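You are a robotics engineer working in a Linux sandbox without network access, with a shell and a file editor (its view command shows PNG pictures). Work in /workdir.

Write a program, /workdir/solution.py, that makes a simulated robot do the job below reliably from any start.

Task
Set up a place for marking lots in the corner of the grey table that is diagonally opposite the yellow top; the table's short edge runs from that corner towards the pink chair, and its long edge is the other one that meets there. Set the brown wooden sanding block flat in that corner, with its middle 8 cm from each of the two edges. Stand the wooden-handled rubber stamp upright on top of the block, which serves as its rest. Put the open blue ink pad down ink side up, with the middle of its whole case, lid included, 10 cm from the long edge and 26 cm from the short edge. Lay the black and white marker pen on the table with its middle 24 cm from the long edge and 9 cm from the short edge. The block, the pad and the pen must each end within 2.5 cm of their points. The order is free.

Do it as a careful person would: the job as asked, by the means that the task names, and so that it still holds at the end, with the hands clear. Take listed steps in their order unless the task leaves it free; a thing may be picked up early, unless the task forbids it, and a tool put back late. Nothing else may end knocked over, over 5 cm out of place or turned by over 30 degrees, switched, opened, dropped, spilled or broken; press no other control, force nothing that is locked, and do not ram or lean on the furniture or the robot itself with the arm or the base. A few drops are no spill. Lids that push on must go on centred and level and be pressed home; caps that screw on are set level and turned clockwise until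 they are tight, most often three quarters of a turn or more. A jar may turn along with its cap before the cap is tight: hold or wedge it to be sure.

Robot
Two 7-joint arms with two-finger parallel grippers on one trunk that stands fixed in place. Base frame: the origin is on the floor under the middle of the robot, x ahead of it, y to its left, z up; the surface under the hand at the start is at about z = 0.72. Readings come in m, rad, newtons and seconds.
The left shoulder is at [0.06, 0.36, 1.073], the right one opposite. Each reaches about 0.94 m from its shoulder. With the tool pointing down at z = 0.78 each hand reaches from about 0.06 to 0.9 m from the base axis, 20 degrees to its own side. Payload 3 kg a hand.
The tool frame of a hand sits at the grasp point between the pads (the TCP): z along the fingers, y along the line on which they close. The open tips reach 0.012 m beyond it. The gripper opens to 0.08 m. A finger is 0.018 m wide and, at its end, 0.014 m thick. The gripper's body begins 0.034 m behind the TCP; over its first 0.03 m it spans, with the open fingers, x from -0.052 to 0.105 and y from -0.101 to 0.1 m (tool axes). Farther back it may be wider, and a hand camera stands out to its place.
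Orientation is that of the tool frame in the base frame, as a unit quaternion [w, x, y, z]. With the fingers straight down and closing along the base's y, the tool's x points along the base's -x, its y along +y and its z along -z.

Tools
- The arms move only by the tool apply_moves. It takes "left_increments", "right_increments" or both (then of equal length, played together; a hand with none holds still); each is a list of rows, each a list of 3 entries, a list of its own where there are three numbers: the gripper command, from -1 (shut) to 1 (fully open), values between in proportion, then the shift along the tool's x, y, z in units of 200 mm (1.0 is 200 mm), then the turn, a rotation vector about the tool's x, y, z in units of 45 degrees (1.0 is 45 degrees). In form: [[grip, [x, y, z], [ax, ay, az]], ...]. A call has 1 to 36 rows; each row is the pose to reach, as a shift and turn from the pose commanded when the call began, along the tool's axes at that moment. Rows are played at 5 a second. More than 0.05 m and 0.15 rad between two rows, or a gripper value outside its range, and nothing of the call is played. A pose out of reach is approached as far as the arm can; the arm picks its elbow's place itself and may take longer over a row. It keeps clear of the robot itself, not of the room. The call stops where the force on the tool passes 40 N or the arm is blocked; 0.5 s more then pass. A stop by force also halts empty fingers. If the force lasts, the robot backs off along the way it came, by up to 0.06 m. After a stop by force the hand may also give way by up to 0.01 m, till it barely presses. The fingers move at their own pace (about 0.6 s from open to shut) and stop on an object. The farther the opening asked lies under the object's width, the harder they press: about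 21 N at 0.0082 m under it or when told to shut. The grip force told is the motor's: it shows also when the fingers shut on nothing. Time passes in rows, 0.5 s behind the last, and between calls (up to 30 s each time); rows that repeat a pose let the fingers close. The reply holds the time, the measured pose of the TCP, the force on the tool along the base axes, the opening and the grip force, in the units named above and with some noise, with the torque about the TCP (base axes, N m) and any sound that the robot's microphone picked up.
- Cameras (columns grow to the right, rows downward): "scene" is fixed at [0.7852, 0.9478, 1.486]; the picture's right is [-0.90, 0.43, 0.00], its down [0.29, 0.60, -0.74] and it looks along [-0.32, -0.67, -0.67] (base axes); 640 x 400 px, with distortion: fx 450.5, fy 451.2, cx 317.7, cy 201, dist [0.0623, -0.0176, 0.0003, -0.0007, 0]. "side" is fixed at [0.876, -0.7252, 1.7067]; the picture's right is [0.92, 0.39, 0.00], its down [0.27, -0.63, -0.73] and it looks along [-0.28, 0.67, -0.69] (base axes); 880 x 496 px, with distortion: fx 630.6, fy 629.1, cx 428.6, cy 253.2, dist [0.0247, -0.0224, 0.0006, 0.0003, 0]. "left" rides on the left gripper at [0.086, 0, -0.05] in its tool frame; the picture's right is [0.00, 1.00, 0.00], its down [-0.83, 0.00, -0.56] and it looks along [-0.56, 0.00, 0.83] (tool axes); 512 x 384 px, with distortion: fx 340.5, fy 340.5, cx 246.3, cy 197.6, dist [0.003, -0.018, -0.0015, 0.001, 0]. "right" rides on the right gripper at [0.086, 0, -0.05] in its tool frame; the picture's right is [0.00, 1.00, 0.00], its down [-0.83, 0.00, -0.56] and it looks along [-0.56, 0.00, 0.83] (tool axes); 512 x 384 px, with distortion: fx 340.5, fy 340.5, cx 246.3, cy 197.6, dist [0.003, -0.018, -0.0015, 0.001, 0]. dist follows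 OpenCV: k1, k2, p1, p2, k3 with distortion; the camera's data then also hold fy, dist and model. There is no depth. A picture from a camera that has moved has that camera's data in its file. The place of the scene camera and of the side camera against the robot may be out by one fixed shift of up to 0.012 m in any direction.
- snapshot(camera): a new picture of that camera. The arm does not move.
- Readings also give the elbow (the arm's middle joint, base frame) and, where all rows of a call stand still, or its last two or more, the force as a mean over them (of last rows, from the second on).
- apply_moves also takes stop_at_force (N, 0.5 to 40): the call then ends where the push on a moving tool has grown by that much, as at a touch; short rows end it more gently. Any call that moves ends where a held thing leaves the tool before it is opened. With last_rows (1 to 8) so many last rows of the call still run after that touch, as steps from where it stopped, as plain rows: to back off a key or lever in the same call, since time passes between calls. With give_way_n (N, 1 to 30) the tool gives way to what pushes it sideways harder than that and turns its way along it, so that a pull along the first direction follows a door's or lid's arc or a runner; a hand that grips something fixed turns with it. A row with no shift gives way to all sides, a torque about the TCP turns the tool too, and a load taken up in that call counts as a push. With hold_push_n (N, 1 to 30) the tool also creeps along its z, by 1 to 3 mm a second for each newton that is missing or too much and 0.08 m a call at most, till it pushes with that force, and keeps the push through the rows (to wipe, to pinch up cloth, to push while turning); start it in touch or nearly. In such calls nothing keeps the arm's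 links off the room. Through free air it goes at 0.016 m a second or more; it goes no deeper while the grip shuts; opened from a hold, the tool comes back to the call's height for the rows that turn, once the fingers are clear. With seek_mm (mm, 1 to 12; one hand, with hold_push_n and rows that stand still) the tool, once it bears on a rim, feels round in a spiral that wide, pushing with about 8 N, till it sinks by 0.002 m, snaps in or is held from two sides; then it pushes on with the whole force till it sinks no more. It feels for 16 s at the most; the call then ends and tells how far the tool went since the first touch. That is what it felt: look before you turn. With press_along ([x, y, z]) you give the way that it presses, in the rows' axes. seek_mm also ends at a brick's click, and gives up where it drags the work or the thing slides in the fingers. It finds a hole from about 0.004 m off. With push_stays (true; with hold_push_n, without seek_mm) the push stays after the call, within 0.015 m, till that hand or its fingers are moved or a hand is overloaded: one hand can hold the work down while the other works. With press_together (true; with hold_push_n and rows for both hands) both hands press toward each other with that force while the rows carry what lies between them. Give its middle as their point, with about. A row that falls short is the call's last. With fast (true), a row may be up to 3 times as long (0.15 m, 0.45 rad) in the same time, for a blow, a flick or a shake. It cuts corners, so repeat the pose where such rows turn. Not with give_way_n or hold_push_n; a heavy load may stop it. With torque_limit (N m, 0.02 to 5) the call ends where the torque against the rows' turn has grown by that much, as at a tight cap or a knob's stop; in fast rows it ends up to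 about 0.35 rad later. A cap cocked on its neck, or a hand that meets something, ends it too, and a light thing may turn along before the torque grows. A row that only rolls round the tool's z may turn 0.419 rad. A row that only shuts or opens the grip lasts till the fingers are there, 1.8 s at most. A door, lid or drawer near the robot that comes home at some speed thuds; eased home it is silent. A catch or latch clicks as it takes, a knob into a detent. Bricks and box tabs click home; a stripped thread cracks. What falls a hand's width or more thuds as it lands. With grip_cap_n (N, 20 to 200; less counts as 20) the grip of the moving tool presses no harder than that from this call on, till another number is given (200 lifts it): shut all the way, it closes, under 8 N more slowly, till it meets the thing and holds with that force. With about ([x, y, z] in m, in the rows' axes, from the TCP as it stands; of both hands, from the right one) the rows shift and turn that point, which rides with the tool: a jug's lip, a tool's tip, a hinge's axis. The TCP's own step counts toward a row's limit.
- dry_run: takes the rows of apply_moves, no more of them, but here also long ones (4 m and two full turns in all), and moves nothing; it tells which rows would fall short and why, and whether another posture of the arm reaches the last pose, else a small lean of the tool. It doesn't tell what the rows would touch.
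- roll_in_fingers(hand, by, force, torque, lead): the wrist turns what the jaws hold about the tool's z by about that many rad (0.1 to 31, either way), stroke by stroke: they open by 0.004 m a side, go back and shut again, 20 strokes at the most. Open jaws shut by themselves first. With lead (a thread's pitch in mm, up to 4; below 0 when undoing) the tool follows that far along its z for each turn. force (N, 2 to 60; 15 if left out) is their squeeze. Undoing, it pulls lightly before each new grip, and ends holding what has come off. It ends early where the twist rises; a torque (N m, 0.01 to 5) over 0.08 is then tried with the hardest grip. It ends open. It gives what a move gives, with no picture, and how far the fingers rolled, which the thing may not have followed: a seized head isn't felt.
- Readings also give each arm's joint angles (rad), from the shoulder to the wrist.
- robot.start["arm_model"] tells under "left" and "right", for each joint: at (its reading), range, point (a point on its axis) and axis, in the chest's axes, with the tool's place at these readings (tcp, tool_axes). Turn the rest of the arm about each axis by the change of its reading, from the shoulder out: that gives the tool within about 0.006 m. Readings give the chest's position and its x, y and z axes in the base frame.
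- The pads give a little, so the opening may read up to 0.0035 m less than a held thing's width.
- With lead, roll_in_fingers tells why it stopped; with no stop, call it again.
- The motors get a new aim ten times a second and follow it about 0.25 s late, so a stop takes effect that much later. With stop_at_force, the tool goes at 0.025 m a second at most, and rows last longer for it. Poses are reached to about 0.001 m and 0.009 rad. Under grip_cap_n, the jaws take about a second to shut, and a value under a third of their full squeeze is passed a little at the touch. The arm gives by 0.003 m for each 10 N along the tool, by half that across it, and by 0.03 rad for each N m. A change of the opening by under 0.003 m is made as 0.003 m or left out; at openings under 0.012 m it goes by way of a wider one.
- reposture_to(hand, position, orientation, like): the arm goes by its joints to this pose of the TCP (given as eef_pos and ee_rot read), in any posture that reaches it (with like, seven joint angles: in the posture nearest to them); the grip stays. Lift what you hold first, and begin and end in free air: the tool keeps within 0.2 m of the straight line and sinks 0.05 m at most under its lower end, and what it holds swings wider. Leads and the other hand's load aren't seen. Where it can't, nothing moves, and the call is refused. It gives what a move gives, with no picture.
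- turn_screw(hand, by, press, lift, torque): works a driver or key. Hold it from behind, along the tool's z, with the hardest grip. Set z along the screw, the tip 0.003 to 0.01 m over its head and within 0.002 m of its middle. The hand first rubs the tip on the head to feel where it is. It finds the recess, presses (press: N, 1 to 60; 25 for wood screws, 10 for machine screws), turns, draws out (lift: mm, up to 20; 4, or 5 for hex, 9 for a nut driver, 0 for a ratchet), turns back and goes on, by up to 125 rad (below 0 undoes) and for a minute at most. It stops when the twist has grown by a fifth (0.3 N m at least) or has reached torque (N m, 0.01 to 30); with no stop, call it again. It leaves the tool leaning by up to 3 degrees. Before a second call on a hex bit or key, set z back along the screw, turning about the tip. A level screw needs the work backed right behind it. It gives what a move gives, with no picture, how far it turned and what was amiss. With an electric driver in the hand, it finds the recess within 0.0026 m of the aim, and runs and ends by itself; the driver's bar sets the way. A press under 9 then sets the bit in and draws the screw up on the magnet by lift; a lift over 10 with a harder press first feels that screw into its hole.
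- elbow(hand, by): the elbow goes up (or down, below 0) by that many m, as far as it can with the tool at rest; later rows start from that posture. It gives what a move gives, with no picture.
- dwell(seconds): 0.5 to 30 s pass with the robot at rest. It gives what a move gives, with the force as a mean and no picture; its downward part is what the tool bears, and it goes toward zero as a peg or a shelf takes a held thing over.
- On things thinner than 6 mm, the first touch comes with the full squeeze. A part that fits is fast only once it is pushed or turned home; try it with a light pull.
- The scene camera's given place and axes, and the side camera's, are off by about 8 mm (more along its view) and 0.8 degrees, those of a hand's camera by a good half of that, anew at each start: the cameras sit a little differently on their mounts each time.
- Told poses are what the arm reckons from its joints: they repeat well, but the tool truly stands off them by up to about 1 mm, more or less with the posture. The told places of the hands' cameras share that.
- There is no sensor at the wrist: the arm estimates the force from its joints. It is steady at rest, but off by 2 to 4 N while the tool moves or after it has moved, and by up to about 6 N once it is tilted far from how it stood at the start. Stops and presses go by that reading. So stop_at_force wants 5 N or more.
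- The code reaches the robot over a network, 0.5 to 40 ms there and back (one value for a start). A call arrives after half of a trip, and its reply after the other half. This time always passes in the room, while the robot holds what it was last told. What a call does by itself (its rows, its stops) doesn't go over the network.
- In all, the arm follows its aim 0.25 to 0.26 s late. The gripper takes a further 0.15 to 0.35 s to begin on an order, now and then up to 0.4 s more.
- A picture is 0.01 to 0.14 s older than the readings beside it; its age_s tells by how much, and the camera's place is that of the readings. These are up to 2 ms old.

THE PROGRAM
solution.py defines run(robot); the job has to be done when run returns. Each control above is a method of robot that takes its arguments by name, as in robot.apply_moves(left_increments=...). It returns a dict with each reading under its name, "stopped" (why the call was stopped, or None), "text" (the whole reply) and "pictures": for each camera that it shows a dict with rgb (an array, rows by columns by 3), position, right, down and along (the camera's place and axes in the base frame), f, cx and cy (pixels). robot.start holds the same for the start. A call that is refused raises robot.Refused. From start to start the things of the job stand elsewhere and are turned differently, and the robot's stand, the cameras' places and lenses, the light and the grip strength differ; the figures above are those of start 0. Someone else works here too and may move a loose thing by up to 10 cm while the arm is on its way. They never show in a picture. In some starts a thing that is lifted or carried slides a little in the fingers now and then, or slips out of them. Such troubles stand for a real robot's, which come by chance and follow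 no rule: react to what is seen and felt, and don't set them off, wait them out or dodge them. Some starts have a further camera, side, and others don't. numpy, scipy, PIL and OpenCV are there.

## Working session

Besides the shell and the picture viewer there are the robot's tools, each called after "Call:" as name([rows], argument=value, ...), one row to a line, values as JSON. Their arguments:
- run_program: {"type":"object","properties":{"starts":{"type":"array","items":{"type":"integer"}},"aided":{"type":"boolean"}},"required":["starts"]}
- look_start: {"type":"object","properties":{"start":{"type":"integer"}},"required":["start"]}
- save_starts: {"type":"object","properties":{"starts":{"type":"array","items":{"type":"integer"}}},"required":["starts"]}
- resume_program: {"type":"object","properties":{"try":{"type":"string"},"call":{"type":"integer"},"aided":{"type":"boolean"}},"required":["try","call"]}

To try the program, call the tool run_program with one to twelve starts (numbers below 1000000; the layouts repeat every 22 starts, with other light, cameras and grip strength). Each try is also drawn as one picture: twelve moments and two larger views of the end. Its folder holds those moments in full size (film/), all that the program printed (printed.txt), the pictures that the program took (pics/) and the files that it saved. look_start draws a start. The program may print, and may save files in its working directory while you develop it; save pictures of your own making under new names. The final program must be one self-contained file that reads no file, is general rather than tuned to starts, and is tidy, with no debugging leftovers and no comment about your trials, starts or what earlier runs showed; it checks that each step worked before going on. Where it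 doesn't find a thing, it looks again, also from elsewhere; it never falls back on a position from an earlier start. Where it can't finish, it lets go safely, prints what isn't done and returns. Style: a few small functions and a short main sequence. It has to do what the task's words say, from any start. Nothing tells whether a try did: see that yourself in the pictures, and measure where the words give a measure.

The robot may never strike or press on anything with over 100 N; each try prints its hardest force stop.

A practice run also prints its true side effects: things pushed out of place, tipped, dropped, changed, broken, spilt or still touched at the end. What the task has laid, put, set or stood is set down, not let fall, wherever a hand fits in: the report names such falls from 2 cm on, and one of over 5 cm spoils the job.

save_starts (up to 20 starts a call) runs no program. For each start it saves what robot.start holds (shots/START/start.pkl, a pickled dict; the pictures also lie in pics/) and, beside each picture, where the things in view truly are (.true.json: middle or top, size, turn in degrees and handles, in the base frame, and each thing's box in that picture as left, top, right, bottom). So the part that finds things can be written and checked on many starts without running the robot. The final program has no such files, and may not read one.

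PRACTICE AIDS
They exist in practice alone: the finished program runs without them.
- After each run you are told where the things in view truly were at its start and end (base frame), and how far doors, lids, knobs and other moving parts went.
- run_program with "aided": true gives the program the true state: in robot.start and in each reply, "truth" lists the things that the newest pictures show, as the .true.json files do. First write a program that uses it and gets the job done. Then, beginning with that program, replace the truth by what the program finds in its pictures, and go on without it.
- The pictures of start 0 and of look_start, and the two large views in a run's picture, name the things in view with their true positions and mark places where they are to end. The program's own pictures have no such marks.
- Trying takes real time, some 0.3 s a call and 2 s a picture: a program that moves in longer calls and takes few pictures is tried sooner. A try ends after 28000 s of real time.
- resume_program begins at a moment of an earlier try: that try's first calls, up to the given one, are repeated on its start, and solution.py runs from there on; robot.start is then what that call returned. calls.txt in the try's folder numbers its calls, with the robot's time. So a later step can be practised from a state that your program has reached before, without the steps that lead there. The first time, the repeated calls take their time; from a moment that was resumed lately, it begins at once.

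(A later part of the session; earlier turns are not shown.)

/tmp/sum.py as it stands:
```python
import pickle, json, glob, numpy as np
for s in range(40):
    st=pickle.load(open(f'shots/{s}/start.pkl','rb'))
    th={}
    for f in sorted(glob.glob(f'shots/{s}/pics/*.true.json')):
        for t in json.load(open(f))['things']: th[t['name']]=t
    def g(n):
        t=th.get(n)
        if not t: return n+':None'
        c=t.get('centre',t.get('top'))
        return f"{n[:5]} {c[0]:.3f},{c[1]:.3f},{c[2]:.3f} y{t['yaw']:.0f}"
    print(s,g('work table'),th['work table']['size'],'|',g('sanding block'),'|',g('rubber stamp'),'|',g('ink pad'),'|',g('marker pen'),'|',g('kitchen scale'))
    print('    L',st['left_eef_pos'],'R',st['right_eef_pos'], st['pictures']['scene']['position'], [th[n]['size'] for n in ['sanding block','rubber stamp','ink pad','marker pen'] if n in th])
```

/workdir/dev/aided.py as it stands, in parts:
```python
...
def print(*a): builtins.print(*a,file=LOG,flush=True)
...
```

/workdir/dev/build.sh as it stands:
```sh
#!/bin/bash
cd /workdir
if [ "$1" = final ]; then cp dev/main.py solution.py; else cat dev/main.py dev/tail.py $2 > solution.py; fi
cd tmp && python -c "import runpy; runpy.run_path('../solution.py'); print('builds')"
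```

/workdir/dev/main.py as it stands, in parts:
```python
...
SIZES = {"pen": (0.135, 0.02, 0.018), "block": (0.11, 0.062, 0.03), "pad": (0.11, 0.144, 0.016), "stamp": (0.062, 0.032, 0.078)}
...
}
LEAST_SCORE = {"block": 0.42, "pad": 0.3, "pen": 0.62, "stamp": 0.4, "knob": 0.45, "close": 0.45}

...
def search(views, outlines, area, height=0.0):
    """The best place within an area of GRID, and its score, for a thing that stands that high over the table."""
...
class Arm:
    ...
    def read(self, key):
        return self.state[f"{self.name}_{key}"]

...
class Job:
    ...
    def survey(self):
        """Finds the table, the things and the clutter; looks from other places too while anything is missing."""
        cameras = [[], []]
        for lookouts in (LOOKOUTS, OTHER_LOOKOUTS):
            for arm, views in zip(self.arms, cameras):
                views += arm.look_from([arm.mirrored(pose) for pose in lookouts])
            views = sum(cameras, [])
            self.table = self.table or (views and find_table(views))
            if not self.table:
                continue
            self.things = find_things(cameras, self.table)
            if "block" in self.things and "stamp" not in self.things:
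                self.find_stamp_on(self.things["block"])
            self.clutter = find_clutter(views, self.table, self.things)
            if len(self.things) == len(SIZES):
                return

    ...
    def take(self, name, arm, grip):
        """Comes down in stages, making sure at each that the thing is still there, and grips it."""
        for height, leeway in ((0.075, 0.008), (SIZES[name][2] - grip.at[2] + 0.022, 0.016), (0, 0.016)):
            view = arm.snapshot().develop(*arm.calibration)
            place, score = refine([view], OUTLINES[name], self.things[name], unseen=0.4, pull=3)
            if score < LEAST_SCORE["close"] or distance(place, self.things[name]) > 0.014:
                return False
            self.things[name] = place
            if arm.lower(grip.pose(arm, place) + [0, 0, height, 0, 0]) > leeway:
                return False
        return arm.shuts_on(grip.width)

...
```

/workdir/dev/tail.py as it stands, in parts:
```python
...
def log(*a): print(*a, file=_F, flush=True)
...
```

Call:
run_program(starts=[16,20,6,19,12,2], aided=true)

```text
start 16: the program ran to its end; ended at 335 s after 191 calls; force stops 0; side effects: none; picture: runs/018_start16/film.png
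truly, at the start (base frame, m): sanding block middle [0.923, 0.397, 0.735], turned 170.0 degrees; work table top [0.932, 0.115, 0.72], turned 135.0 degrees; ink pad middle [0.575, 0.189, 0.728], turned 135.0 degrees; marker pen middle [0.445, -0.031, 0.729], turned 135.0 degrees; rubber stamp middle [0.712, -0.224, 0.759], turned 137.0 degrees; kitchen scale tare button middle [0.699, -0.021, 0.739], slid to -0.0 (shut 0.0, open 0.002); lot card middle [0.636, -0.332, 0.72], turned -135.0 degrees; kitchen scale middle [0.799, -0.042, 0.729], turned -135.0 degrees; red cord lock plunger middle [0.736, -0.368, 0.73], slid to -0.0 (shut 0.0, open 0.003); cord lock middle [0.743, -0.365, 0.73], turned -157.0 degrees; cord lock middle [0.718, -0.392, 0.73], turned -119.0 degrees; white cord lock plunger middle [0.714, -0.399, 0.73], slid to -0.0 (shut 0.0, open 0.003); red cord lock plunger middle [0.772, -0.361, 0.73], slid to -0.0 (shut 0.0, open 0.003); cord lock middle [0.78, -0.361, 0.73], turned 176.0 degrees; white cord lock plunger middle [0.758, -0.387, 0.73], slid to -0.0 (shut 0.0, open 0.003); cord lock middle [0.741, -0.407, 0.73], turned -83.0 degrees
truly, at the end (base frame, m): sanding block middle [0.353, -0.059, 0.735], turned -135.0 degrees; work table top [0.932, 0.115, 0.72], turned 135.0 degrees; ink pad middle [0.496, 0.056, 0.728], turned 135.0 degrees; marker pen middle [0.476, -0.162, 0.729], turned 135.0 degrees; rubber stamp middle [0.358, -0.058, 0.789], turned -134.0 degrees; cord lock middle [0.737, -0.459, 0.73], turned -36.0 degrees; white cord lock plunger middle [0.743, -0.463, 0.73], slid to -0.0 (shut 0.0, open 0.003); green cord lock plunger middle [0.719, -0.436, 0.73], slid to -0.0 (shut 0.0, open 0.003); cord lock middle [0.715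, -0.429, 0.73], turned -65.0 degrees; cord lock middle [0.773, -0.467, 0.73], turned -2.0 degrees; cord lock middle [0.753, -0.436, 0.73], turned -25.0 degrees; white cord lock plunger middle [0.714, -0.399, 0.73], slid to -0.0 (shut 0.0, open 0.003); green cord lock plunger middle [0.742, -0.414, 0.73], slid to -0.0 (shut 0.0, open 0.003); cord lock middle [0.718, -0.392, 0.73], turned -119.0 degrees; cord lock middle [0.741, -0.407, 0.73], turned -83.0 degrees; green cord lock plunger middle [0.765, -0.42, 0.73], slid to -0.0 (shut 0.0, open 0.003)
truly, parts that move: kitchen scale tare button slides from 0 (shut) to 2 (open) mm: -0 at the start, -0 to -0 on the way, -0 at the end; red cord lock plunger slides from 0 (shut) to 3 (open) mm: -0 at the start, -0 to -0 on the way, -0 at the end; white cord lock plunger slides from 0 (shut) to 3 (open) mm: -0 at the start, -0 to -0 on the way, -0 at the end; green cord lock plunger slides from 0 (shut) to 3 (open) mm: -0 at the start, -0 to -0 on the way, -0 at the end
Done: all four things are in their places.

start 20: the program ran to its end; ended at 336 s after 192 calls; force stops 0; side effects: none; picture: runs/018_start20/film.png
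truly, at the start (base frame, m): sanding block middle [0.926, 0.344, 0.735], turned 170.0 degrees; work table top [0.932, 0.115, 0.72], turned 135.0 degrees; ink pad middle [0.824, 0.182, 0.728], turned 135.0 degrees; marker pen middle [0.629, 0.107, 0.729], turned 135.0 degrees; rubber stamp middle [0.632, -0.216, 0.759], turned 73.0 degrees; lot card middle [0.636, -0.332, 0.72], turned -135.0 degrees; kitchen scale tare button middle [0.699, -0.021, 0.739], slid to -0.0 (shut 0.0, open 0.002); red cord lock plunger middle [0.736, -0.368, 0.73], slid to -0.0 (shut 0.0, open 0.003); cord lock middle [0.743, -0.365, 0.73], turned -157.0 degrees; cord lock middle [0.718, -0.392, 0.73], turned -119.0 degrees; white cord lock plunger middle [0.714, -0.399, 0.73], slid to -0.0 (shut 0.0, open 0.003); red cord lock plunger middle [0.773, -0.361, 0.73], slid to -0.0 (shut 0.0, open 0.003); cord lock middle [0.78, -0.361, 0.73], turned 176.0 degrees; white cord lock plunger middle [0.758, -0.387, 0.73], slid to -0.0 (shut 0.0, open 0.003); cord lock middle [0.741, -0.407, 0.73], turned -83.0 degrees; kitchen scale middle [0.799, -0.042, 0.729], turned -135.0 degrees
truly, at the end (base frame, m): sanding block middle [0.355, -0.056, 0.735], turned -135.0 degrees; work table top [0.932, 0.115, 0.72], turned 135.0 degrees; ink pad middle [0.497, 0.058, 0.728], turned 135.0 degrees; marker pen middle [0.475, -0.161, 0.729], turned 135.0 degrees; rubber stamp middle [0.359, -0.058, 0.789], turned 47.0 degrees; cord lock middle [0.737, -0.459, 0.73], turned -36.0 degrees; green cord lock plunger middle [0.719, -0.436, 0.73], slid to -0.0 (shut 0.0, open 0.003); cord lock middle [0.715, -0.429, 0.73], turned -65.0 degrees; cord lock middle [0.773, -0.467, 0.73], turned -2.0 degrees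; cord lock middle [0.753, -0.436, 0.73], turned -25.0 degrees; white cord lock plunger middle [0.714, -0.399, 0.73], slid to -0.0 (shut 0.0, open 0.003); green cord lock plunger middle [0.742, -0.414, 0.73], slid to -0.0 (shut 0.0, open 0.003); cord lock middle [0.718, -0.392, 0.73], turned -119.0 degrees; cord lock middle [0.741, -0.407, 0.73], turned -83.0 degrees; green cord lock plunger middle [0.765, -0.42, 0.73], slid to -0.0 (shut 0.0, open 0.003); sample dish middle [0.767, -0.414, 0.739], turned 135.0 degrees
truly, parts that move: kitchen scale tare button slides from 0 (shut) to 2 (open) mm: -0 at the start, -0 to -0 on the way, -0 at the end; red cord lock plunger slides from 0 (shut) to 3 (open) mm: -0 at the start, -0 to -0 on the way, -0 at the end; white cord lock plunger slides from 0 (shut) to 3 (open) mm: -0 at the start, -0 to -0 on the way, -0 at the end; green cord lock plunger slides from 0 (shut) to 3 (open) mm: -0 at the start, -0 to -0 on the way, -0 at the end
Done: all four things are in their places.

start 6: the program ran to its end; ended at 271 s after 161 calls; force stops 0; side effects: none; picture: runs/018_start6/film.png
truly, at the start (base frame, m): sanding block middle [0.749, 0.271, 0.735], turned 170.0 degrees; work table top [0.896, 0.08, 0.72], turned 135.0 degrees; ink pad middle [0.653, 0.09, 0.728], turned 135.0 degrees; marker pen middle [0.672, -0.247, 0.729], turned 135.0 degrees; rubber stamp middle [0.488, -0.318, 0.759], turned 124.0 degrees; lot card middle [0.601, -0.368, 0.72], turned -135.0 degrees; red cord lock plunger middle [0.701, -0.404, 0.73], slid to -0.0 (shut 0.0, open 0.003); cord lock middle [0.708, -0.401, 0.73], turned -157.0 degrees; cord lock middle [0.682, -0.428, 0.73], turned -119.0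 degrees; white cord lock plunger middle [0.679, -0.434, 0.73], slid to -0.0 (shut 0.0, open 0.003); red cord lock plunger middle [0.737, -0.396, 0.73], slid to -0.0 (shut 0.0, open 0.003); cord lock middle [0.744, -0.396, 0.73], turned 176.0 degrees; white cord lock plunger middle [0.723, -0.423, 0.73], slid to -0.0 (shut 0.0, open 0.003); cord lock middle [0.73, -0.422, 0.73], turned -176.0 degrees; cord lock middle [0.706, -0.442, 0.73], turned -83.0 degrees; green cord lock plunger middle [0.707, -0.449, 0.73], slid to -0.0 (shut 0.0, open 0.003)
truly, at the end (base frame, m): sanding block middle [0.331, -0.1, 0.735], turned 135.0 degrees; work table top [0.896, 0.08, 0.72], turned 135.0 degrees; ink pad middle [0.463, 0.024, 0.728], turned 134.0 degrees; marker pen middle [0.442, -0.195, 0.729], turned 135.0 degrees; rubber stamp middle [0.33, -0.102, 0.789], turned 130.0 degrees; cord lock middle [0.702, -0.494, 0.73], turned -36.0 degrees; green cord lock plunger middle [0.683, -0.471, 0.73], slid to -0.0 (shut 0.0, open 0.003); white cord lock plunger middle [0.708, -0.498, 0.73], slid to -0.0 (shut 0.0, open 0.003); cord lock middle [0.68, -0.464, 0.73], turned -65.0 degrees; cord lock middle [0.738, -0.503, 0.73], turned -2.0 degrees; cord lock middle [0.717, -0.472, 0.73], turned -25.0 degrees; white cord lock plunger middle [0.679, -0.434, 0.73], slid to -0.0 (shut 0.0, open 0.003); white cord lock plunger middle [0.724, -0.475, 0.73], slid to -0.0 (shut 0.0, open 0.003); green cord lock plunger middle [0.707, -0.449, 0.73], slid to -0.0 (shut 0.0, open 0.003); cord lock middle [0.682, -0.428, 0.73], turned -119.0 degrees; cord lock middle [0.706, -0.442, 0.73], turned -83.0 degrees
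truly, parts that move: red cord lock plunger slides from 0 (shut) to 3 (open) mm: -0 at the start, -0 to -0 on the way, -0 at the end; white cord lock plunger slides from 0 (shut) to 3 (open) mm: -0 at the start, -0 to -0 on the way, -0 at the end; green cord lock plunger slides from 0 (shut) to 3 (open) mm: -0 at the start, -0 to -0 on the way, -0 at the end; kitchen scale tare button slides from 0 (shut) to 2 (open) mm: -0 at the start, -0 to -0 on the way, -0 at the end
Done: all four things are in their places.

start 19: the program ran to its end; ended at 279 s after 160 calls; force stops 0; side effects: none; picture: runs/018_start19/film.png
truly, at the start (base frame, m): sanding block middle [0.367, 0.425, 0.735], turned -145.0 degrees; work table top [0.578, 0.24, 0.72], turned -180.0 degrees; ink pad middle [0.26, -0.031, 0.728], turned -180.0 degrees; marker pen middle [0.535, -0.189, 0.729], turned -180.0 degrees; rubber stamp middle [0.619, -0.299, 0.759], turned 86.0 degrees; lot card middle [0.685, -0.285, 0.72], turned -90.0 degrees; white cord lock plunger middle [0.787, -0.277, 0.73], slid to -0.0 (shut 0.0, open 0.003); cord lock middle [0.785, -0.27, 0.73], turned -74.0 degrees; red cord lock plunger middle [0.781, -0.24, 0.73], slid to -0.0 (shut 0.0, open 0.003); cord lock middle [0.809, -0.298, 0.73], turned -20.0 degrees; cord lock middle [0.784, -0.233, 0.73], turned -112.0 degrees; cord lock middle [0.812, -0.264, 0.73], turned -38.0 degrees; green cord lock plunger middle [0.817, -0.268, 0.73], slid to -0.0 (shut 0.0, open 0.003); white cord lock plunger middle [0.81, -0.238, 0.73], slid to -0.0 (shut 0.0, open 0.003); cord lock middle [0.815, -0.232, 0.73], turned -131.0 degrees; red cord lock plunger middle [0.801, -0.209, 0.73],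 slid to -0.0 (shut 0.0, open 0.003)
truly, at the end (base frame, m): sanding block middle [0.3, -0.29, 0.735], turned -180.0 degrees; work table top [0.578, 0.24, 0.72], turned -180.0 degrees; ink pad middle [0.312, -0.11, 0.728], turned -179.0 degrees; marker pen middle [0.451, -0.279, 0.729], turned 180.0 degrees; rubber stamp middle [0.3, -0.292, 0.789], turned -180.0 degrees; storage box middle [0.693, 0.495, 0.788], turned -174.0 degrees
truly, parts that move: white cord lock plunger slides from 0 (shut) to 3 (open) mm: -0 at the start, -0 to -0 on the way, -0 at the end; red cord lock plunger slides from 0 (shut) to 3 (open) mm: -0 at the start, -0 to -0 on the way, -0 at the end; green cord lock plunger slides from 0 (shut) to 3 (open) mm: -0 at the start, -0 to -0 on the way, -0 at the end; kitchen scale tare button slides from 0 (shut) to 2 (open) mm: -0 at the start, -0 to -0 on the way, -0 at the end
Done: all four things are in their places.

start 12: the program ran to its end; ended at 282 s after 168 calls; force stops 0; side effects: none; picture: runs/018_start12/film.png
truly, at the start (base frame, m): sanding block middle [0.916, 0.363, 0.735], turned 170.0 degrees; work table top [0.932, 0.115, 0.72], turned 135.0 degrees; ink pad middle [0.562, 0.173, 0.728], turned 135.0 degrees; marker pen middle [0.607, -0.184, 0.729], turned 135.0 degrees; rubber stamp middle [0.652, -0.136, 0.759], turned -59.0 degrees; kitchen scale tare button middle [0.699, -0.021, 0.739], slid to -0.0 (shut 0.0, open 0.002); lot card middle [0.636, -0.332, 0.72], turned -135.0 degrees; kitchen scale middle [0.799, -0.042, 0.729], turned -135.0 degrees; red cord lock plunger middle [0.736, -0.368, 0.73], slid to -0.0 (shut 0.0, open 0.003); cord lock middle [0.743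, -0.365, 0.73], turned -157.0 degrees; cord lock middle [0.718, -0.392, 0.73], turned -119.0 degrees; white cord lock plunger middle [0.714, -0.399, 0.73], slid to -0.0 (shut 0.0, open 0.003); red cord lock plunger middle [0.772, -0.361, 0.73], slid to -0.0 (shut 0.0, open 0.003); cord lock middle [0.78, -0.361, 0.73], turned 176.0 degrees; white cord lock plunger middle [0.758, -0.387, 0.73], slid to -0.0 (shut 0.0, open 0.003); cord lock middle [0.741, -0.407, 0.73], turned -83.0 degrees
truly, at the end (base frame, m): sanding block middle [0.358, -0.055, 0.735], turned 134.0 degrees; work table top [0.932, 0.115, 0.72], turned 135.0 degrees; ink pad middle [0.501, 0.058, 0.728], turned 136.0 degrees; marker pen middle [0.479, -0.159, 0.729], turned 135.0 degrees; rubber stamp middle [0.36, -0.055, 0.789], turned -48.0 degrees; cord lock middle [0.737, -0.459, 0.73], turned -36.0 degrees; white cord lock plunger middle [0.743, -0.463, 0.73], slid to -0.0 (shut 0.0, open 0.003); green cord lock plunger middle [0.719, -0.436, 0.73], slid to -0.0 (shut 0.0, open 0.003); cord lock middle [0.715, -0.429, 0.73], turned -65.0 degrees; cord lock middle [0.773, -0.467, 0.73], turned -2.0 degrees; cord lock middle [0.753, -0.436, 0.73], turned -25.0 degrees; white cord lock plunger middle [0.714, -0.399, 0.73], slid to -0.0 (shut 0.0, open 0.003); white cord lock plunger middle [0.759, -0.44, 0.73], slid to -0.0 (shut 0.0, open 0.003); green cord lock plunger middle [0.742, -0.414, 0.73], slid to -0.0 (shut 0.0, open 0.003); cord lock middle [0.718, -0.392, 0.73], turned -119.0 degrees; cord lock middle [0.741, -0.407, 0.73], turned -83.0 degrees
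truly, parts that move: kitchen scale tare button slides from 0 (shut) to 2 (open) mm: -0 at the start, -0 to -0 on the way, -0 at the end; red cord lock plunger slides from 0 (shut) to 3 (open) mm: -0 at the start, -0 to -0 on the way, -0 at the end; white cord lock plunger slides from 0 (shut) to 3 (open) mm: -0 at the start, -0 to -0 on the way, -0 at the end; green cord lock plunger slides from 0 (shut) to 3 (open) mm: -0 at the start, -0 to -0 on the way, -0 at the end
Done: all four things are in their places.

start 2: the program ran to its end; ended at 280 s after 159 calls; force stops 0; side effects: none; picture: runs/018_start2/film.png
truly, at the start (base frame, m): sanding block middle [0.853, 0.378, 0.735], turned 170.0 degrees; work table top [0.932, 0.115, 0.72], turned 135.0 degrees; ink pad middle [0.651, 0.175, 0.728], turned 135.0 degrees; marker pen middle [0.718, -0.182, 0.729], turned 135.0 degrees; rubber stamp middle [0.58, -0.034, 0.759], turned -48.0 degrees; lot card middle [0.636, -0.332, 0.72], turned -135.0 degrees; kitchen scale tare button middle [0.699, -0.021, 0.739], slid to -0.0 (shut 0.0, open 0.002); red cord lock plunger middle [0.736, -0.368, 0.73], slid to -0.0 (shut 0.0, open 0.003); cord lock middle [0.743, -0.365, 0.73], turned -157.0 degrees; cord lock middle [0.718, -0.392, 0.73], turned -119.0 degrees; white cord lock plunger middle [0.714, -0.399, 0.73], slid to -0.0 (shut 0.0, open 0.003); red cord lock plunger middle [0.773, -0.361, 0.73], slid to -0.0 (shut 0.0, open 0.003); cord lock middle [0.78, -0.361, 0.73], turned 176.0 degrees; white cord lock plunger middle [0.758, -0.387, 0.73], slid to -0.0 (shut 0.0, open 0.003); cord lock middle [0.741, -0.407, 0.73], turned -83.0 degrees; cord lock middle [0.766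, -0.387, 0.73], turned -176.0 degrees
truly, at the end (base frame, m): sanding block middle [0.354, -0.056, 0.735], turned 135.0 degrees; work table top [0.932, 0.115, 0.72], turned 135.0 degrees; ink pad middle [0.496, 0.058, 0.728], turned 135.0 degrees; marker pen middle [0.474, -0.16, 0.729], turned 135.0 degrees; rubber stamp middle [0.351, -0.058, 0.789], turned -45.0 degrees; cord lock middle [0.737, -0.459, 0.73], turned -36.0 degrees; green cord lock plunger middle [0.719, -0.436, 0.73], slid to -0.0 (shut 0.0, open 0.003); cord lock middle [0.715, -0.429, 0.73], turned -65.0 degrees; cord lock middle [0.773, -0.467, 0.73], turned -2.0 degrees; cord lock middle [0.753, -0.436, 0.73], turned -25.0 degrees; white cord lock plunger middle [0.714, -0.399, 0.73], slid to -0.0 (shut 0.0, open 0.003); white cord lock plunger middle [0.759, -0.44, 0.73], slid to -0.0 (shut 0.0, open 0.003); white cord lock plunger middle [0.781, -0.468, 0.73], slid to -0.0 (shut 0.0, open 0.003); green cord lock plunger middle [0.742, -0.414, 0.73], slid to -0.0 (shut 0.0, open 0.003); cord lock middle [0.718, -0.392, 0.73], turned -119.0 degrees; cord lock middle [0.741, -0.407, 0.73], turned -83.0 degrees
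truly, parts that move: kitchen scale tare button slides from 0 (shut) to 2 (open) mm: -0 at the start, -0 to -0 on the way, -0 at the end; red cord lock plunger slides from 0 (shut) to 3 (open) mm: -0 at the start, -0 to -0 on the way, -0 at the end; white cord lock plunger slides from 0 (shut) to 3 (open) mm: -0 at the start, -0 to -0 on the way, -0 at the end; green cord lock plunger slides from 0 (shut) to 3 (open) mm: -0 at the start, -0 to -0 on the way, -0 at the end
Done: all four things are in their places.
```

```bash
cd /workdir && python dev/sum.py 018; ls runs/018_start6; cat runs/018_start6/log.txt | grep -v "^  [ST] "; cat runs/018_start6/printed.txt
```

```text
018_start2 [0.7,0.7,0.7] pen(r) block(l t-12) ^47 pad(l) stamp(r) ^46 | [] {pen: 3, block: 5, pad: 2, stamp: 1}
018_start6 [4.3,4.0,4.9] pen(r) block(l) ^40 pad(l) stamp(r) ^46 | [] {pen: 2, block: 13, pad: 1, stamp: 0}
018_start12 [4.7,4.7,4.7] block(l t-20) ^25 pad(l) stamp(r) ^46 pen(r) | [] {pen: 2, block: 1, pad: 3, stamp: 3}
018_start16 [1.5,0.8,1.3] pen(r) block(l t-20) ^25 !!slip !!t 0.0 !! EMPTY 114.3 block(l t-12) pad(l) stamp(r) ^46 | [] {pen: 2, block: 3, pad: 2, stamp: 5}
018_start19 [1.1,1.1,1.1] pen(r) block(l) pad(l) stamp(r t15) ^46 | [] {pen: 2, block: 9, pad: 0, stamp: 3}
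018_start20 [2.5,2.5,2.5] pen(l) !!slip !!t 0.0 !! EMPTY 55.1 pen(l) block(l t-20) pad(l t-12) stamp(r) ^46 | [] {pen: 3, block: 3, pad: 1, stamp: 2}
('S', 'block') 49 score [0.57 0.87 0.96] min@ 018_start6 max@ 018_start16 err [3.8 9.4] 018_start16
('S', 'block absent') 15 score [0.28 0.32 0.39] min@ 018_start6 max@ 018_start2 err [638.5 780.5] 018_start19
('S', 'knob') 7 score [0.57 0.63 0.68] min@ 018_start2 max@ 018_start12 err [1. 3.] 018_start2
('S', 'pad') 57 score [0.36 0.62 0.74] min@ 018_start12 max@ 018_start6 err [3.7 8.3] 018_start6
('S', 'pad absent') 7 score [0.2  0.21 0.4 ] min@ 018_start20 max@ 018_start19 err [569.  575.7] 018_start20
('S', 'pen') 39 score [0.58 0.94 0.99] min@ 018_start20 max@ 018_start16 err [3.3 5.5] 018_start2
('S', 'pen absent') 25 score [0.4  0.42 0.61] min@ 018_start2 max@ 018_start12 err [312.7 787.1] 018_start6
('S', 'stamp') 32 score [0.41 0.56 0.7 ] min@ 018_start12 max@ 018_start2 err [2.8 5.8] 018_start2
('S', 'stamp absent') 32 score [0.   0.2  0.27] min@ 018_start19 max@ 018_start2 err [674.8 914.8] 018_start20
('T', 'block') 21 score [0.72 0.86 1.  ] min@ 018_start12 max@ 018_start6 err [1.5 7.6] 018_start19
('T', 'pad') 18 score [0.67 0.76 0.86] min@ 018_start19 max@ 018_start2 err [1.2 4.3] 018_start19
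('T', 'pen') 21 score [0.88 0.95 0.98] min@ 018_start2 max@ 018_start20 err [2.1 2.7] 018_start20
('T', 'stamp') 18 score [0.54 0.7  0.8 ] min@ 018_start19 max@ 018_start12 err [2.1 4.1] 018_start16
calls.txt
film
film.png
log.txt
pics
printed.txt
shots.pkl
solution.py
survey 5.0 #0
  table [ 0.209 -0.091] [4.3, 4.0, 4.9] [[253.071, 301.227, 0.095], [232.731, 308.182, 0.09]]
  undone ['pen', 'block', 'pad', 'stamp'] {}
take pen right [0.005 0.    0.014] tilt 0.0 [ 0.67 -0.24  0.97 -0.77 -0.  ] 32.3
  shut 0.0158 OK 47.6
  carry to [ 0.439 -0.193  0.734 -0.781  0.   ] n 13 lift 0.016
  shut 0.0158 OK 53.9
  lower left 0.0060 [-2.  1.  1.]
survey 63.0 #9
  undone ['block', 'pad', 'stamp'] {'pen': 2}
take block left [0.    0.    0.017] tilt 0.0 [ 0.75  0.27  0.97 -0.17  0.  ] 88.6
  shut 0.0619 OK 104.7
  carry to [ 0.322 -0.091  0.737 -0.781  0.   ] n 29 lift 0.040
  shut 0.0612 OK 116.2
  lower left 0.0217 [1. 0. 0.]
survey 125.2 #18
  undone ['pad', 'stamp'] {'pen': 2, 'block': 13}
take pad left [ 0.    -0.035  0.017] tilt 0.0 [ 0.68  0.12  0.97 -0.78  0.  ] 152.0
  shut 0.0752 OK 167.8
  carry to [ 0.488  0.048  0.737 -0.781  0.   ] n 12 lift 0.016
  shut 0.0752 OK 172.9
  lower left 0.0060 [-0.  0. -1.]
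survey 182.1 #27
  undone ['stamp'] {'pen': 2, 'block': 13, 'pad': 1}
take stamp right [-0.    -0.     0.046] tilt 0.0 [ 0.49 -0.32  0.97  0.06 -0.  ] 206.8
  shut 0.0256 OK 221.3
  carry to [ 0.329 -0.102  0.796  0.261  0.   ] n 15 lift 0.046
  shut 0.0263 OK 228.6
  lower left 0.0069 [-1.  1. -0.]
survey 236.4 #36
  undone [] {'pen': 2, 'block': 13, 'pad': 1, 'stamp': 0}
Done: all four things are in their places.
```

View /workdir/runs/018_start6/film.png

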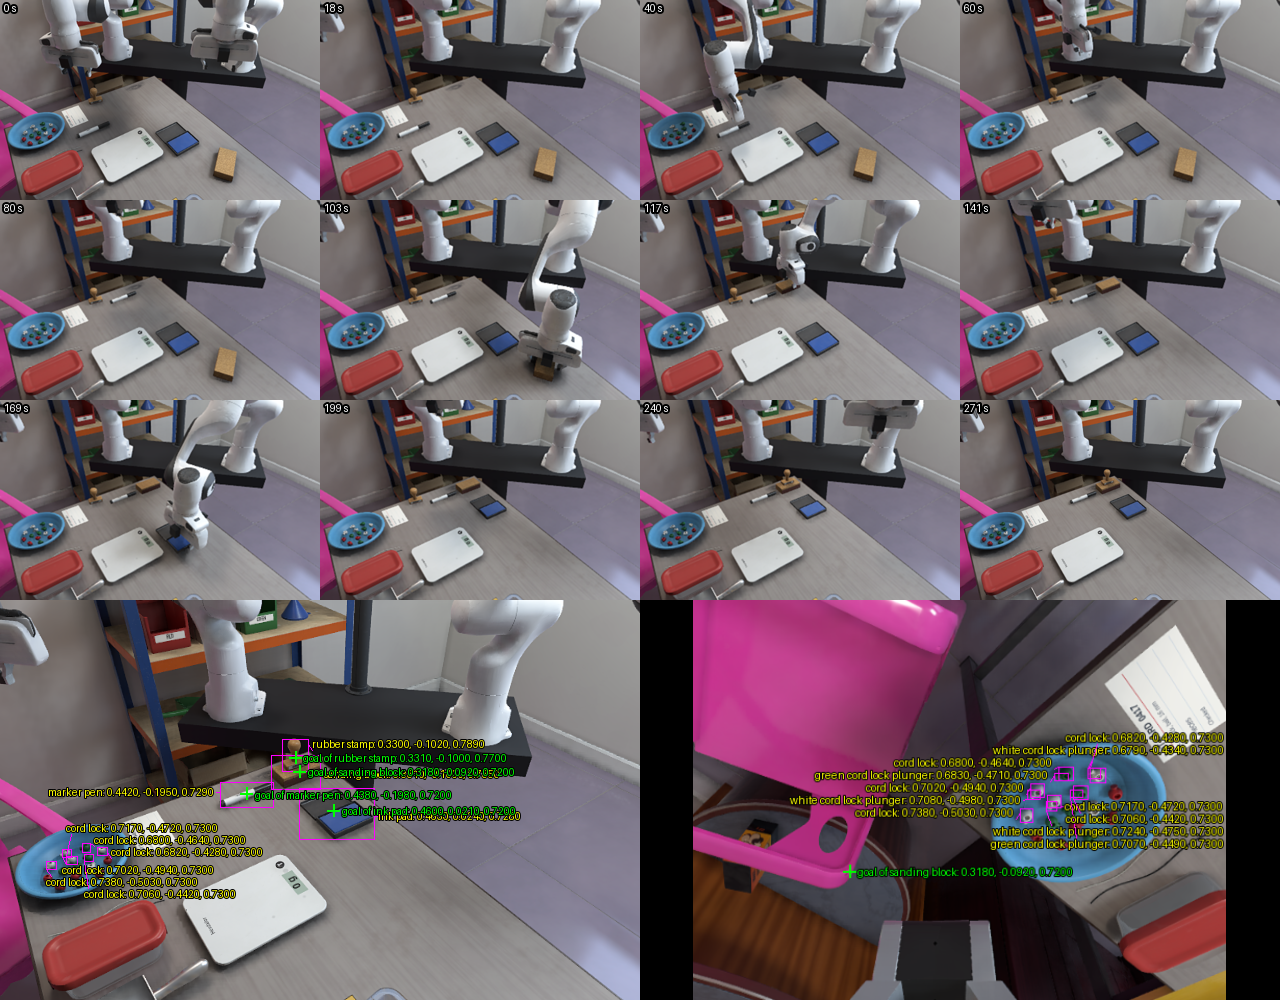

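```bash
cd /workdir && grep -E "^  S " runs/018_*/log.txt | awk '{e=0; for(i=1;i<=NF;i++) if($i=="err") e=$(i+1); if ((e>25 && (($3=="pad"&&$4>0.25)||($3=="pen"&&$4>0.5)||($3=="block"&&$4>0.35))) || (e<=25 && (($3=="pad"&&$4<0.45)||($3=="pen"&&$4<0.75)||($3=="stamp"&&$4<0.47)))) print}' | cut -c6-; cat runs/018_start16/log.txt | sed -n 28,60p
```

```text
018_start12/log.txt:  S block 0.38 [ 0.681 -0.116  0.72   0.54 ] err 533.7 n=3
018_start12/log.txt:  S pad 0.36 [0.564 0.173 0.72  2.363] err 2.1 n=3
018_start12/log.txt:  S stamp 0.41 [ 0.652 -0.134  0.72   2.082] err 2.3 n=3
018_start12/log.txt:  S pad 0.36 [0.564 0.173 0.72  2.355] err 2.2 n=3
018_start12/log.txt:  S stamp 0.46 [ 0.653 -0.134  0.72   2.092] err 2.1 n=3
018_start12/log.txt:  S pen 0.52 [0.363 0.081 0.72  3.93 ] err 360.3 n=3
018_start12/log.txt:  S stamp 0.45 [ 0.653 -0.134  0.72   5.248] err 1.7 n=3
018_start12/log.txt:  S pen 0.61 [ 0.422 -0.097  0.72   5.395] err 84.2 n=3
018_start16/log.txt:  S pad 0.43 [0.571 0.184 0.72  2.373] err 6.8 n=3
018_start16/log.txt:  S pad 0.44 [0.571 0.183 0.72  2.371] err 7.4 n=3
018_start16/log.txt:  S pad 0.44 [0.571 0.183 0.72  2.375] err 7.4 n=3
018_start19/log.txt:  S block 0.38 [ 0.651 -0.302  0.72   3.103] err 780.5 n=3
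018_start19/log.txt:  S pad 0.40 [ 0.264  0.038  0.72  -0.004] err 69.6 n=3
018_start19/log.txt:  S block 0.38 [ 0.652 -0.3    0.72   3.151] err 778.4 n=3
018_start19/log.txt:  S pad 0.39 [ 0.264  0.039  0.72  -0.004] err 69.8 n=3
018_start19/log.txt:  S pad 0.40 [ 0.263  0.039  0.72  -0.012] err 69.8 n=3
018_start2/log.txt:  S block 0.39 [ 0.6   -0.014  0.72   0.754] err 466.4 n=3
018_start2/log.txt:  S block 0.38 [ 0.6   -0.014  0.72   0.777] err 466.6 n=3
018_start2/log.txt:  S pen 0.59 [ 0.409 -0.094  0.72   5.411] err 92.8 n=3
018_start20/log.txt:  S pen 0.61 [ 0.478 -0.159  0.72   2.379] err 3.6 n=3
018_start20/log.txt:  S pen 0.62 [ 0.478 -0.159  0.72   2.381] err 3.3 n=3
018_start20/log.txt:  S pen 0.61 [ 0.478 -0.159  0.72   2.391] err 3.9 n=3
018_start20/log.txt:  S pen 0.58 [ 0.478 -0.158  0.72   2.387] err 4.0 n=3
018_start6/log.txt:  S pen 0.52 [1.192 0.043 0.72  6.041] err 787.1 n=3
018_start6/log.txt:  S pen 0.51 [ 0.352 -0.089  0.72   2.102] err 139.1 n=3
  S stamp 0.58 [ 0.71  -0.226  0.72   2.455] err 2.8 n=3
  undone ['block', 'pad', 'stamp'] {'pen': 3}
take block left [0.03  0.    0.019] tilt -20.0 [ 0.9   0.4   0.97 -0.18 -0.35] 91.3
  T block 0.77 shift 2.5 [0.926 0.397 0.72  2.975] err 2.5 #15
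  T block 0.99 shift 0.9 [0.925 0.397 0.72  2.975] err 2.1 #16
  T block 0.84 shift 1.0 [0.926 0.397 0.72  2.975] err 3.0 #17
  shut 0.0619 OK 107.2
  carry to [ 0.333 -0.079  0.739  0.79  -0.349] n 39 lift 0.025
  !! stopped left [ 0.767  0.142  0.765  0.158 -0.345] 0.0 stopped in row 21 (left hand): the held thing left the tool; the commanded pose is now the measured one 113.4
  shut 0.0 !! EMPTY 114.3
survey 120.7 #18
  S pen 0.40 [0.725 0.028 0.72  3.669] err 312.7 n=3
  S pen 0.96 [ 0.475 -0.165  0.72   2.377] err 3.8 n=3
  S block 0.76 [0.856 0.156 0.72  0.079] err 4.1 n=3
  S block 0.69 [0.848 0.146 0.72  0.071] err 9.4 n=3
  S pad 0.62 [0.578 0.189 0.72  2.351] err 3.1 n=3
  S pad 0.44 [0.571 0.183 0.72  2.375] err 7.4 n=3
  S stamp 0.14 [ 1.27  -0.003  0.72   0.436] err 600.4 n=3
  S stamp 0.55 [ 0.71  -0.226  0.72   5.437] err 2.7 n=3
  undone ['block', 'pad', 'stamp'] {'pen': 2}
take block left [0.    0.    0.019] tilt -12.0 [ 0.85  0.15  0.97  0.08 -0.21] 148.0
  T block 0.76 shift 3.4 [0.855 0.153 0.72  0.067] err 1.2 #24
  T block 0.83 shift 1.0 [0.855 0.154 0.72  0.059] err 1.5 #25
  T block 0.99 shift 0.6 [0.855 0.153 0.72  0.063] err 1.0 #26
  shut 0.0622 OK 163.8
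  carry to [ 0.355 -0.058  0.739  0.79  -0.209] n 29 lift 0.016
  shut 0.0622 OK 172.4
  lower left 0.0061 [-1. -1.  2.]
survey 182.2 #27
  S pen 0.42 [0.724 0.027 0.72  3.689] err 312.0 n=3
  S pen 0.95 [ 0.475 -0.165  0.72   2.377] err 3.5 n=3
  S block 0.83 [ 0.358 -0.058  0.72   0.797] err 4.9 n=3
  S block 0.95 [ 0.352 -0.063  0.72   0.789] err 3.7 n=3
```

```bash
cd /workdir && python - <<'EOF'
s=open('dev/main.py').read()
s=s.replace('''LEAST_SCORE = {"block": 0.42, "pad": 0.3, "pen": 0.62, "stamp": 0.4, "knob": 0.45, "close": 0.45}''',
'''LEAST_SCORE = {"block": 0.42, "pad": 0.3, "pen": 0.62, "stamp": 0.38, "knob": 0.42}
LEAST_CLOSE_SCORE = {"block": 0.5, "pad": 0.45, "pen": 0.62, "stamp": 0.42}''')
s=s.replace('score < LEAST_SCORE["close"]','score < LEAST_CLOSE_SCORE[name]')
s=s.replace('''            if len(self.things) == len(SIZES):
                return''','''            if len(self.things) == len(SIZES) and len(self.failed) < 2:
                return''')
s=s.replace("looks from other places too while anything is missing.","looks from other places too if one is missing or grips fail.")
open('dev/main.py','w').write(s)
EOF
cat > dev/sum.py <<'EOF'
import sys,glob,re,collections,numpy as np
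R=collections.defaultdict(list)
for d in sorted(sum([glob.glob('runs/%s_*'%a) for a in sys.argv[1:] if a[0]!='-'],[]),key=lambda d:(d[5:8],int(d.split('start')[1]))):
    L=open(d+'/log.txt').read().splitlines(); o=[]; pair=[]
    for l in L:
        w=l.split()
        if l.startswith('take'): o.append('%s(%s%s)'%(w[1],w[2][0],'' if 'tilt 0.0' in l else ' t'+re.search(r'tilt (\S+)',l)[1][:-2]))
        if 'lift' in l and float(w[-1])>0.049: o.append('^'+w[-1][3:])
        if '!!' in l and 'EMPTY' not in l: o.append('!!'+('slip' if 'left the tool' in l else 'moved' if 'take failed' in l else l.strip()[3:70]))
        if 'EMPTY' in l and o[-1]!='!!slip': o.append('!!empty')
        if w[0]=='lower' and float(w[2])>0.011: o.append('early%.0f'%(1000*float(w[2])))
        if w[0]=='table' and 'err' in L[1]: o.append('T%.0f'%max(eval(re.findall(r'\[[^\]]*\]',l)[1])))
        if w[0]=='S' and 'n=7' in l and w[1]=='block' and o[-1:]!=['+']: o.append('+')
        if w[0] in 'ST':
            e=re.search(r'err (\S+)',l); e=float(e[1]) if e else 0
            if w[0]=='S' and w[1]!='knob':
                pair.append((float(w[2]),e,d[5:]))
                if len(pair)==2:
                    b=max(pair); R[('S',w[1]+(' WRONG' if b[1]>25 else ''))].append(b)
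                    if min(pair)[1]>25 and b[1]<25: R[('S',w[1]+' margin')].append((b[0]-min(pair)[0],0,d[5:]))
                    pair=[]
            else: R[(w[0],w[1]+(' absent' if e>25 else ''))].append((float(w[2]),e,d[5:]))
    if '-q' not in sys.argv: print(d[5:],' '.join(x for x in o if x),'|',[l for l in L if 'undone' in l][-1].strip()[7:].replace("'",''))
for k,r in sorted(R.items()):
    a=np.array([x[:2] for x in r]); print(*k,len(r),'score',np.percentile(a[:,0],[0,50,100]).round(2),'min@',r[a[:,0].argmin()][2],'max@',r[a[:,0].argmax()][2],'err',np.percentile(a[:,1],[50,100]).round(1),r[a[:,1].argmax()][2])
EOF
dev/build.sh; python dev/sum.py 018
```

```text
builds
018_start2 T1 pen(r) block(l t-12) pad(l) stamp(r) | [] {pen: 3, block: 5, pad: 2, stamp: 1}
018_start6 T5 pen(r) block(l) early22 pad(l) stamp(r) | [] {pen: 2, block: 13, pad: 1, stamp: 0}
018_start12 T5 block(l t-20) pad(l) stamp(r) pen(r) | [] {pen: 2, block: 1, pad: 3, stamp: 3}
018_start16 T2 pen(r) block(l t-20) !!slip block(l t-12) pad(l) stamp(r) | [] {pen: 2, block: 3, pad: 2, stamp: 5}
018_start19 T1 pen(r) block(l) pad(l) stamp(r t15) | [] {pen: 2, block: 9, pad: 0, stamp: 3}
018_start20 T2 pen(l) !!slip pen(l) block(l t-20) pad(l t-12) stamp(r) | [] {pen: 3, block: 3, pad: 1, stamp: 2}
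S block 32 score [0.76 0.9  0.96] min@ 018_start16 max@ 018_start16 err [2.6 4.5] 018_start2
S block margin 15 score [0.41 0.52 0.64] min@ 018_start12 max@ 018_start19 err [0. 0.] 018_start2
S knob 7 score [0.57 0.63 0.68] min@ 018_start2 max@ 018_start12 err [1. 3.] 018_start2
S pad 32 score [0.56 0.67 0.74] min@ 018_start20 max@ 018_start6 err [3.2 6. ] 018_start19
S pad margin 7 score [0.3  0.36 0.38] min@ 018_start19 max@ 018_start20 err [0. 0.] 018_start19
S pen 32 score [0.9  0.94 0.99] min@ 018_start2 max@ 018_start16 err [2.2 5.5] 018_start2
S pen margin 25 score [0.33 0.53 0.56] min@ 018_start12 max@ 018_start16 err [0. 0.] 018_start2
S stamp 25 score [0.52 0.56 0.7 ] min@ 018_start19 max@ 018_start2 err [2.7 5.8] 018_start2
S stamp WRONG 7 score [0.17 0.21 0.27] min@ 018_start12 max@ 018_start2 err [857.1 900.9] 018_start6
S stamp margin 18 score [0.29 0.37 0.41] min@ 018_start19 max@ 018_start16 err [0. 0.] 018_start6
T block 21 score [0.72 0.86 1.  ] min@ 018_start12 max@ 018_start6 err [1.5 7.6] 018_start19
T pad 18 score [0.67 0.76 0.86] min@ 018_start19 max@ 018_start2 err [1.2 4.3] 018_start19
T pen 21 score [0.88 0.95 0.98] min@ 018_start2 max@ 018_start20 err [2.1 2.7] 018_start20
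T stamp 18 score [0.54 0.7  0.8 ] min@ 018_start19 max@ 018_start12 err [2.1 4.1] 018_start16
```

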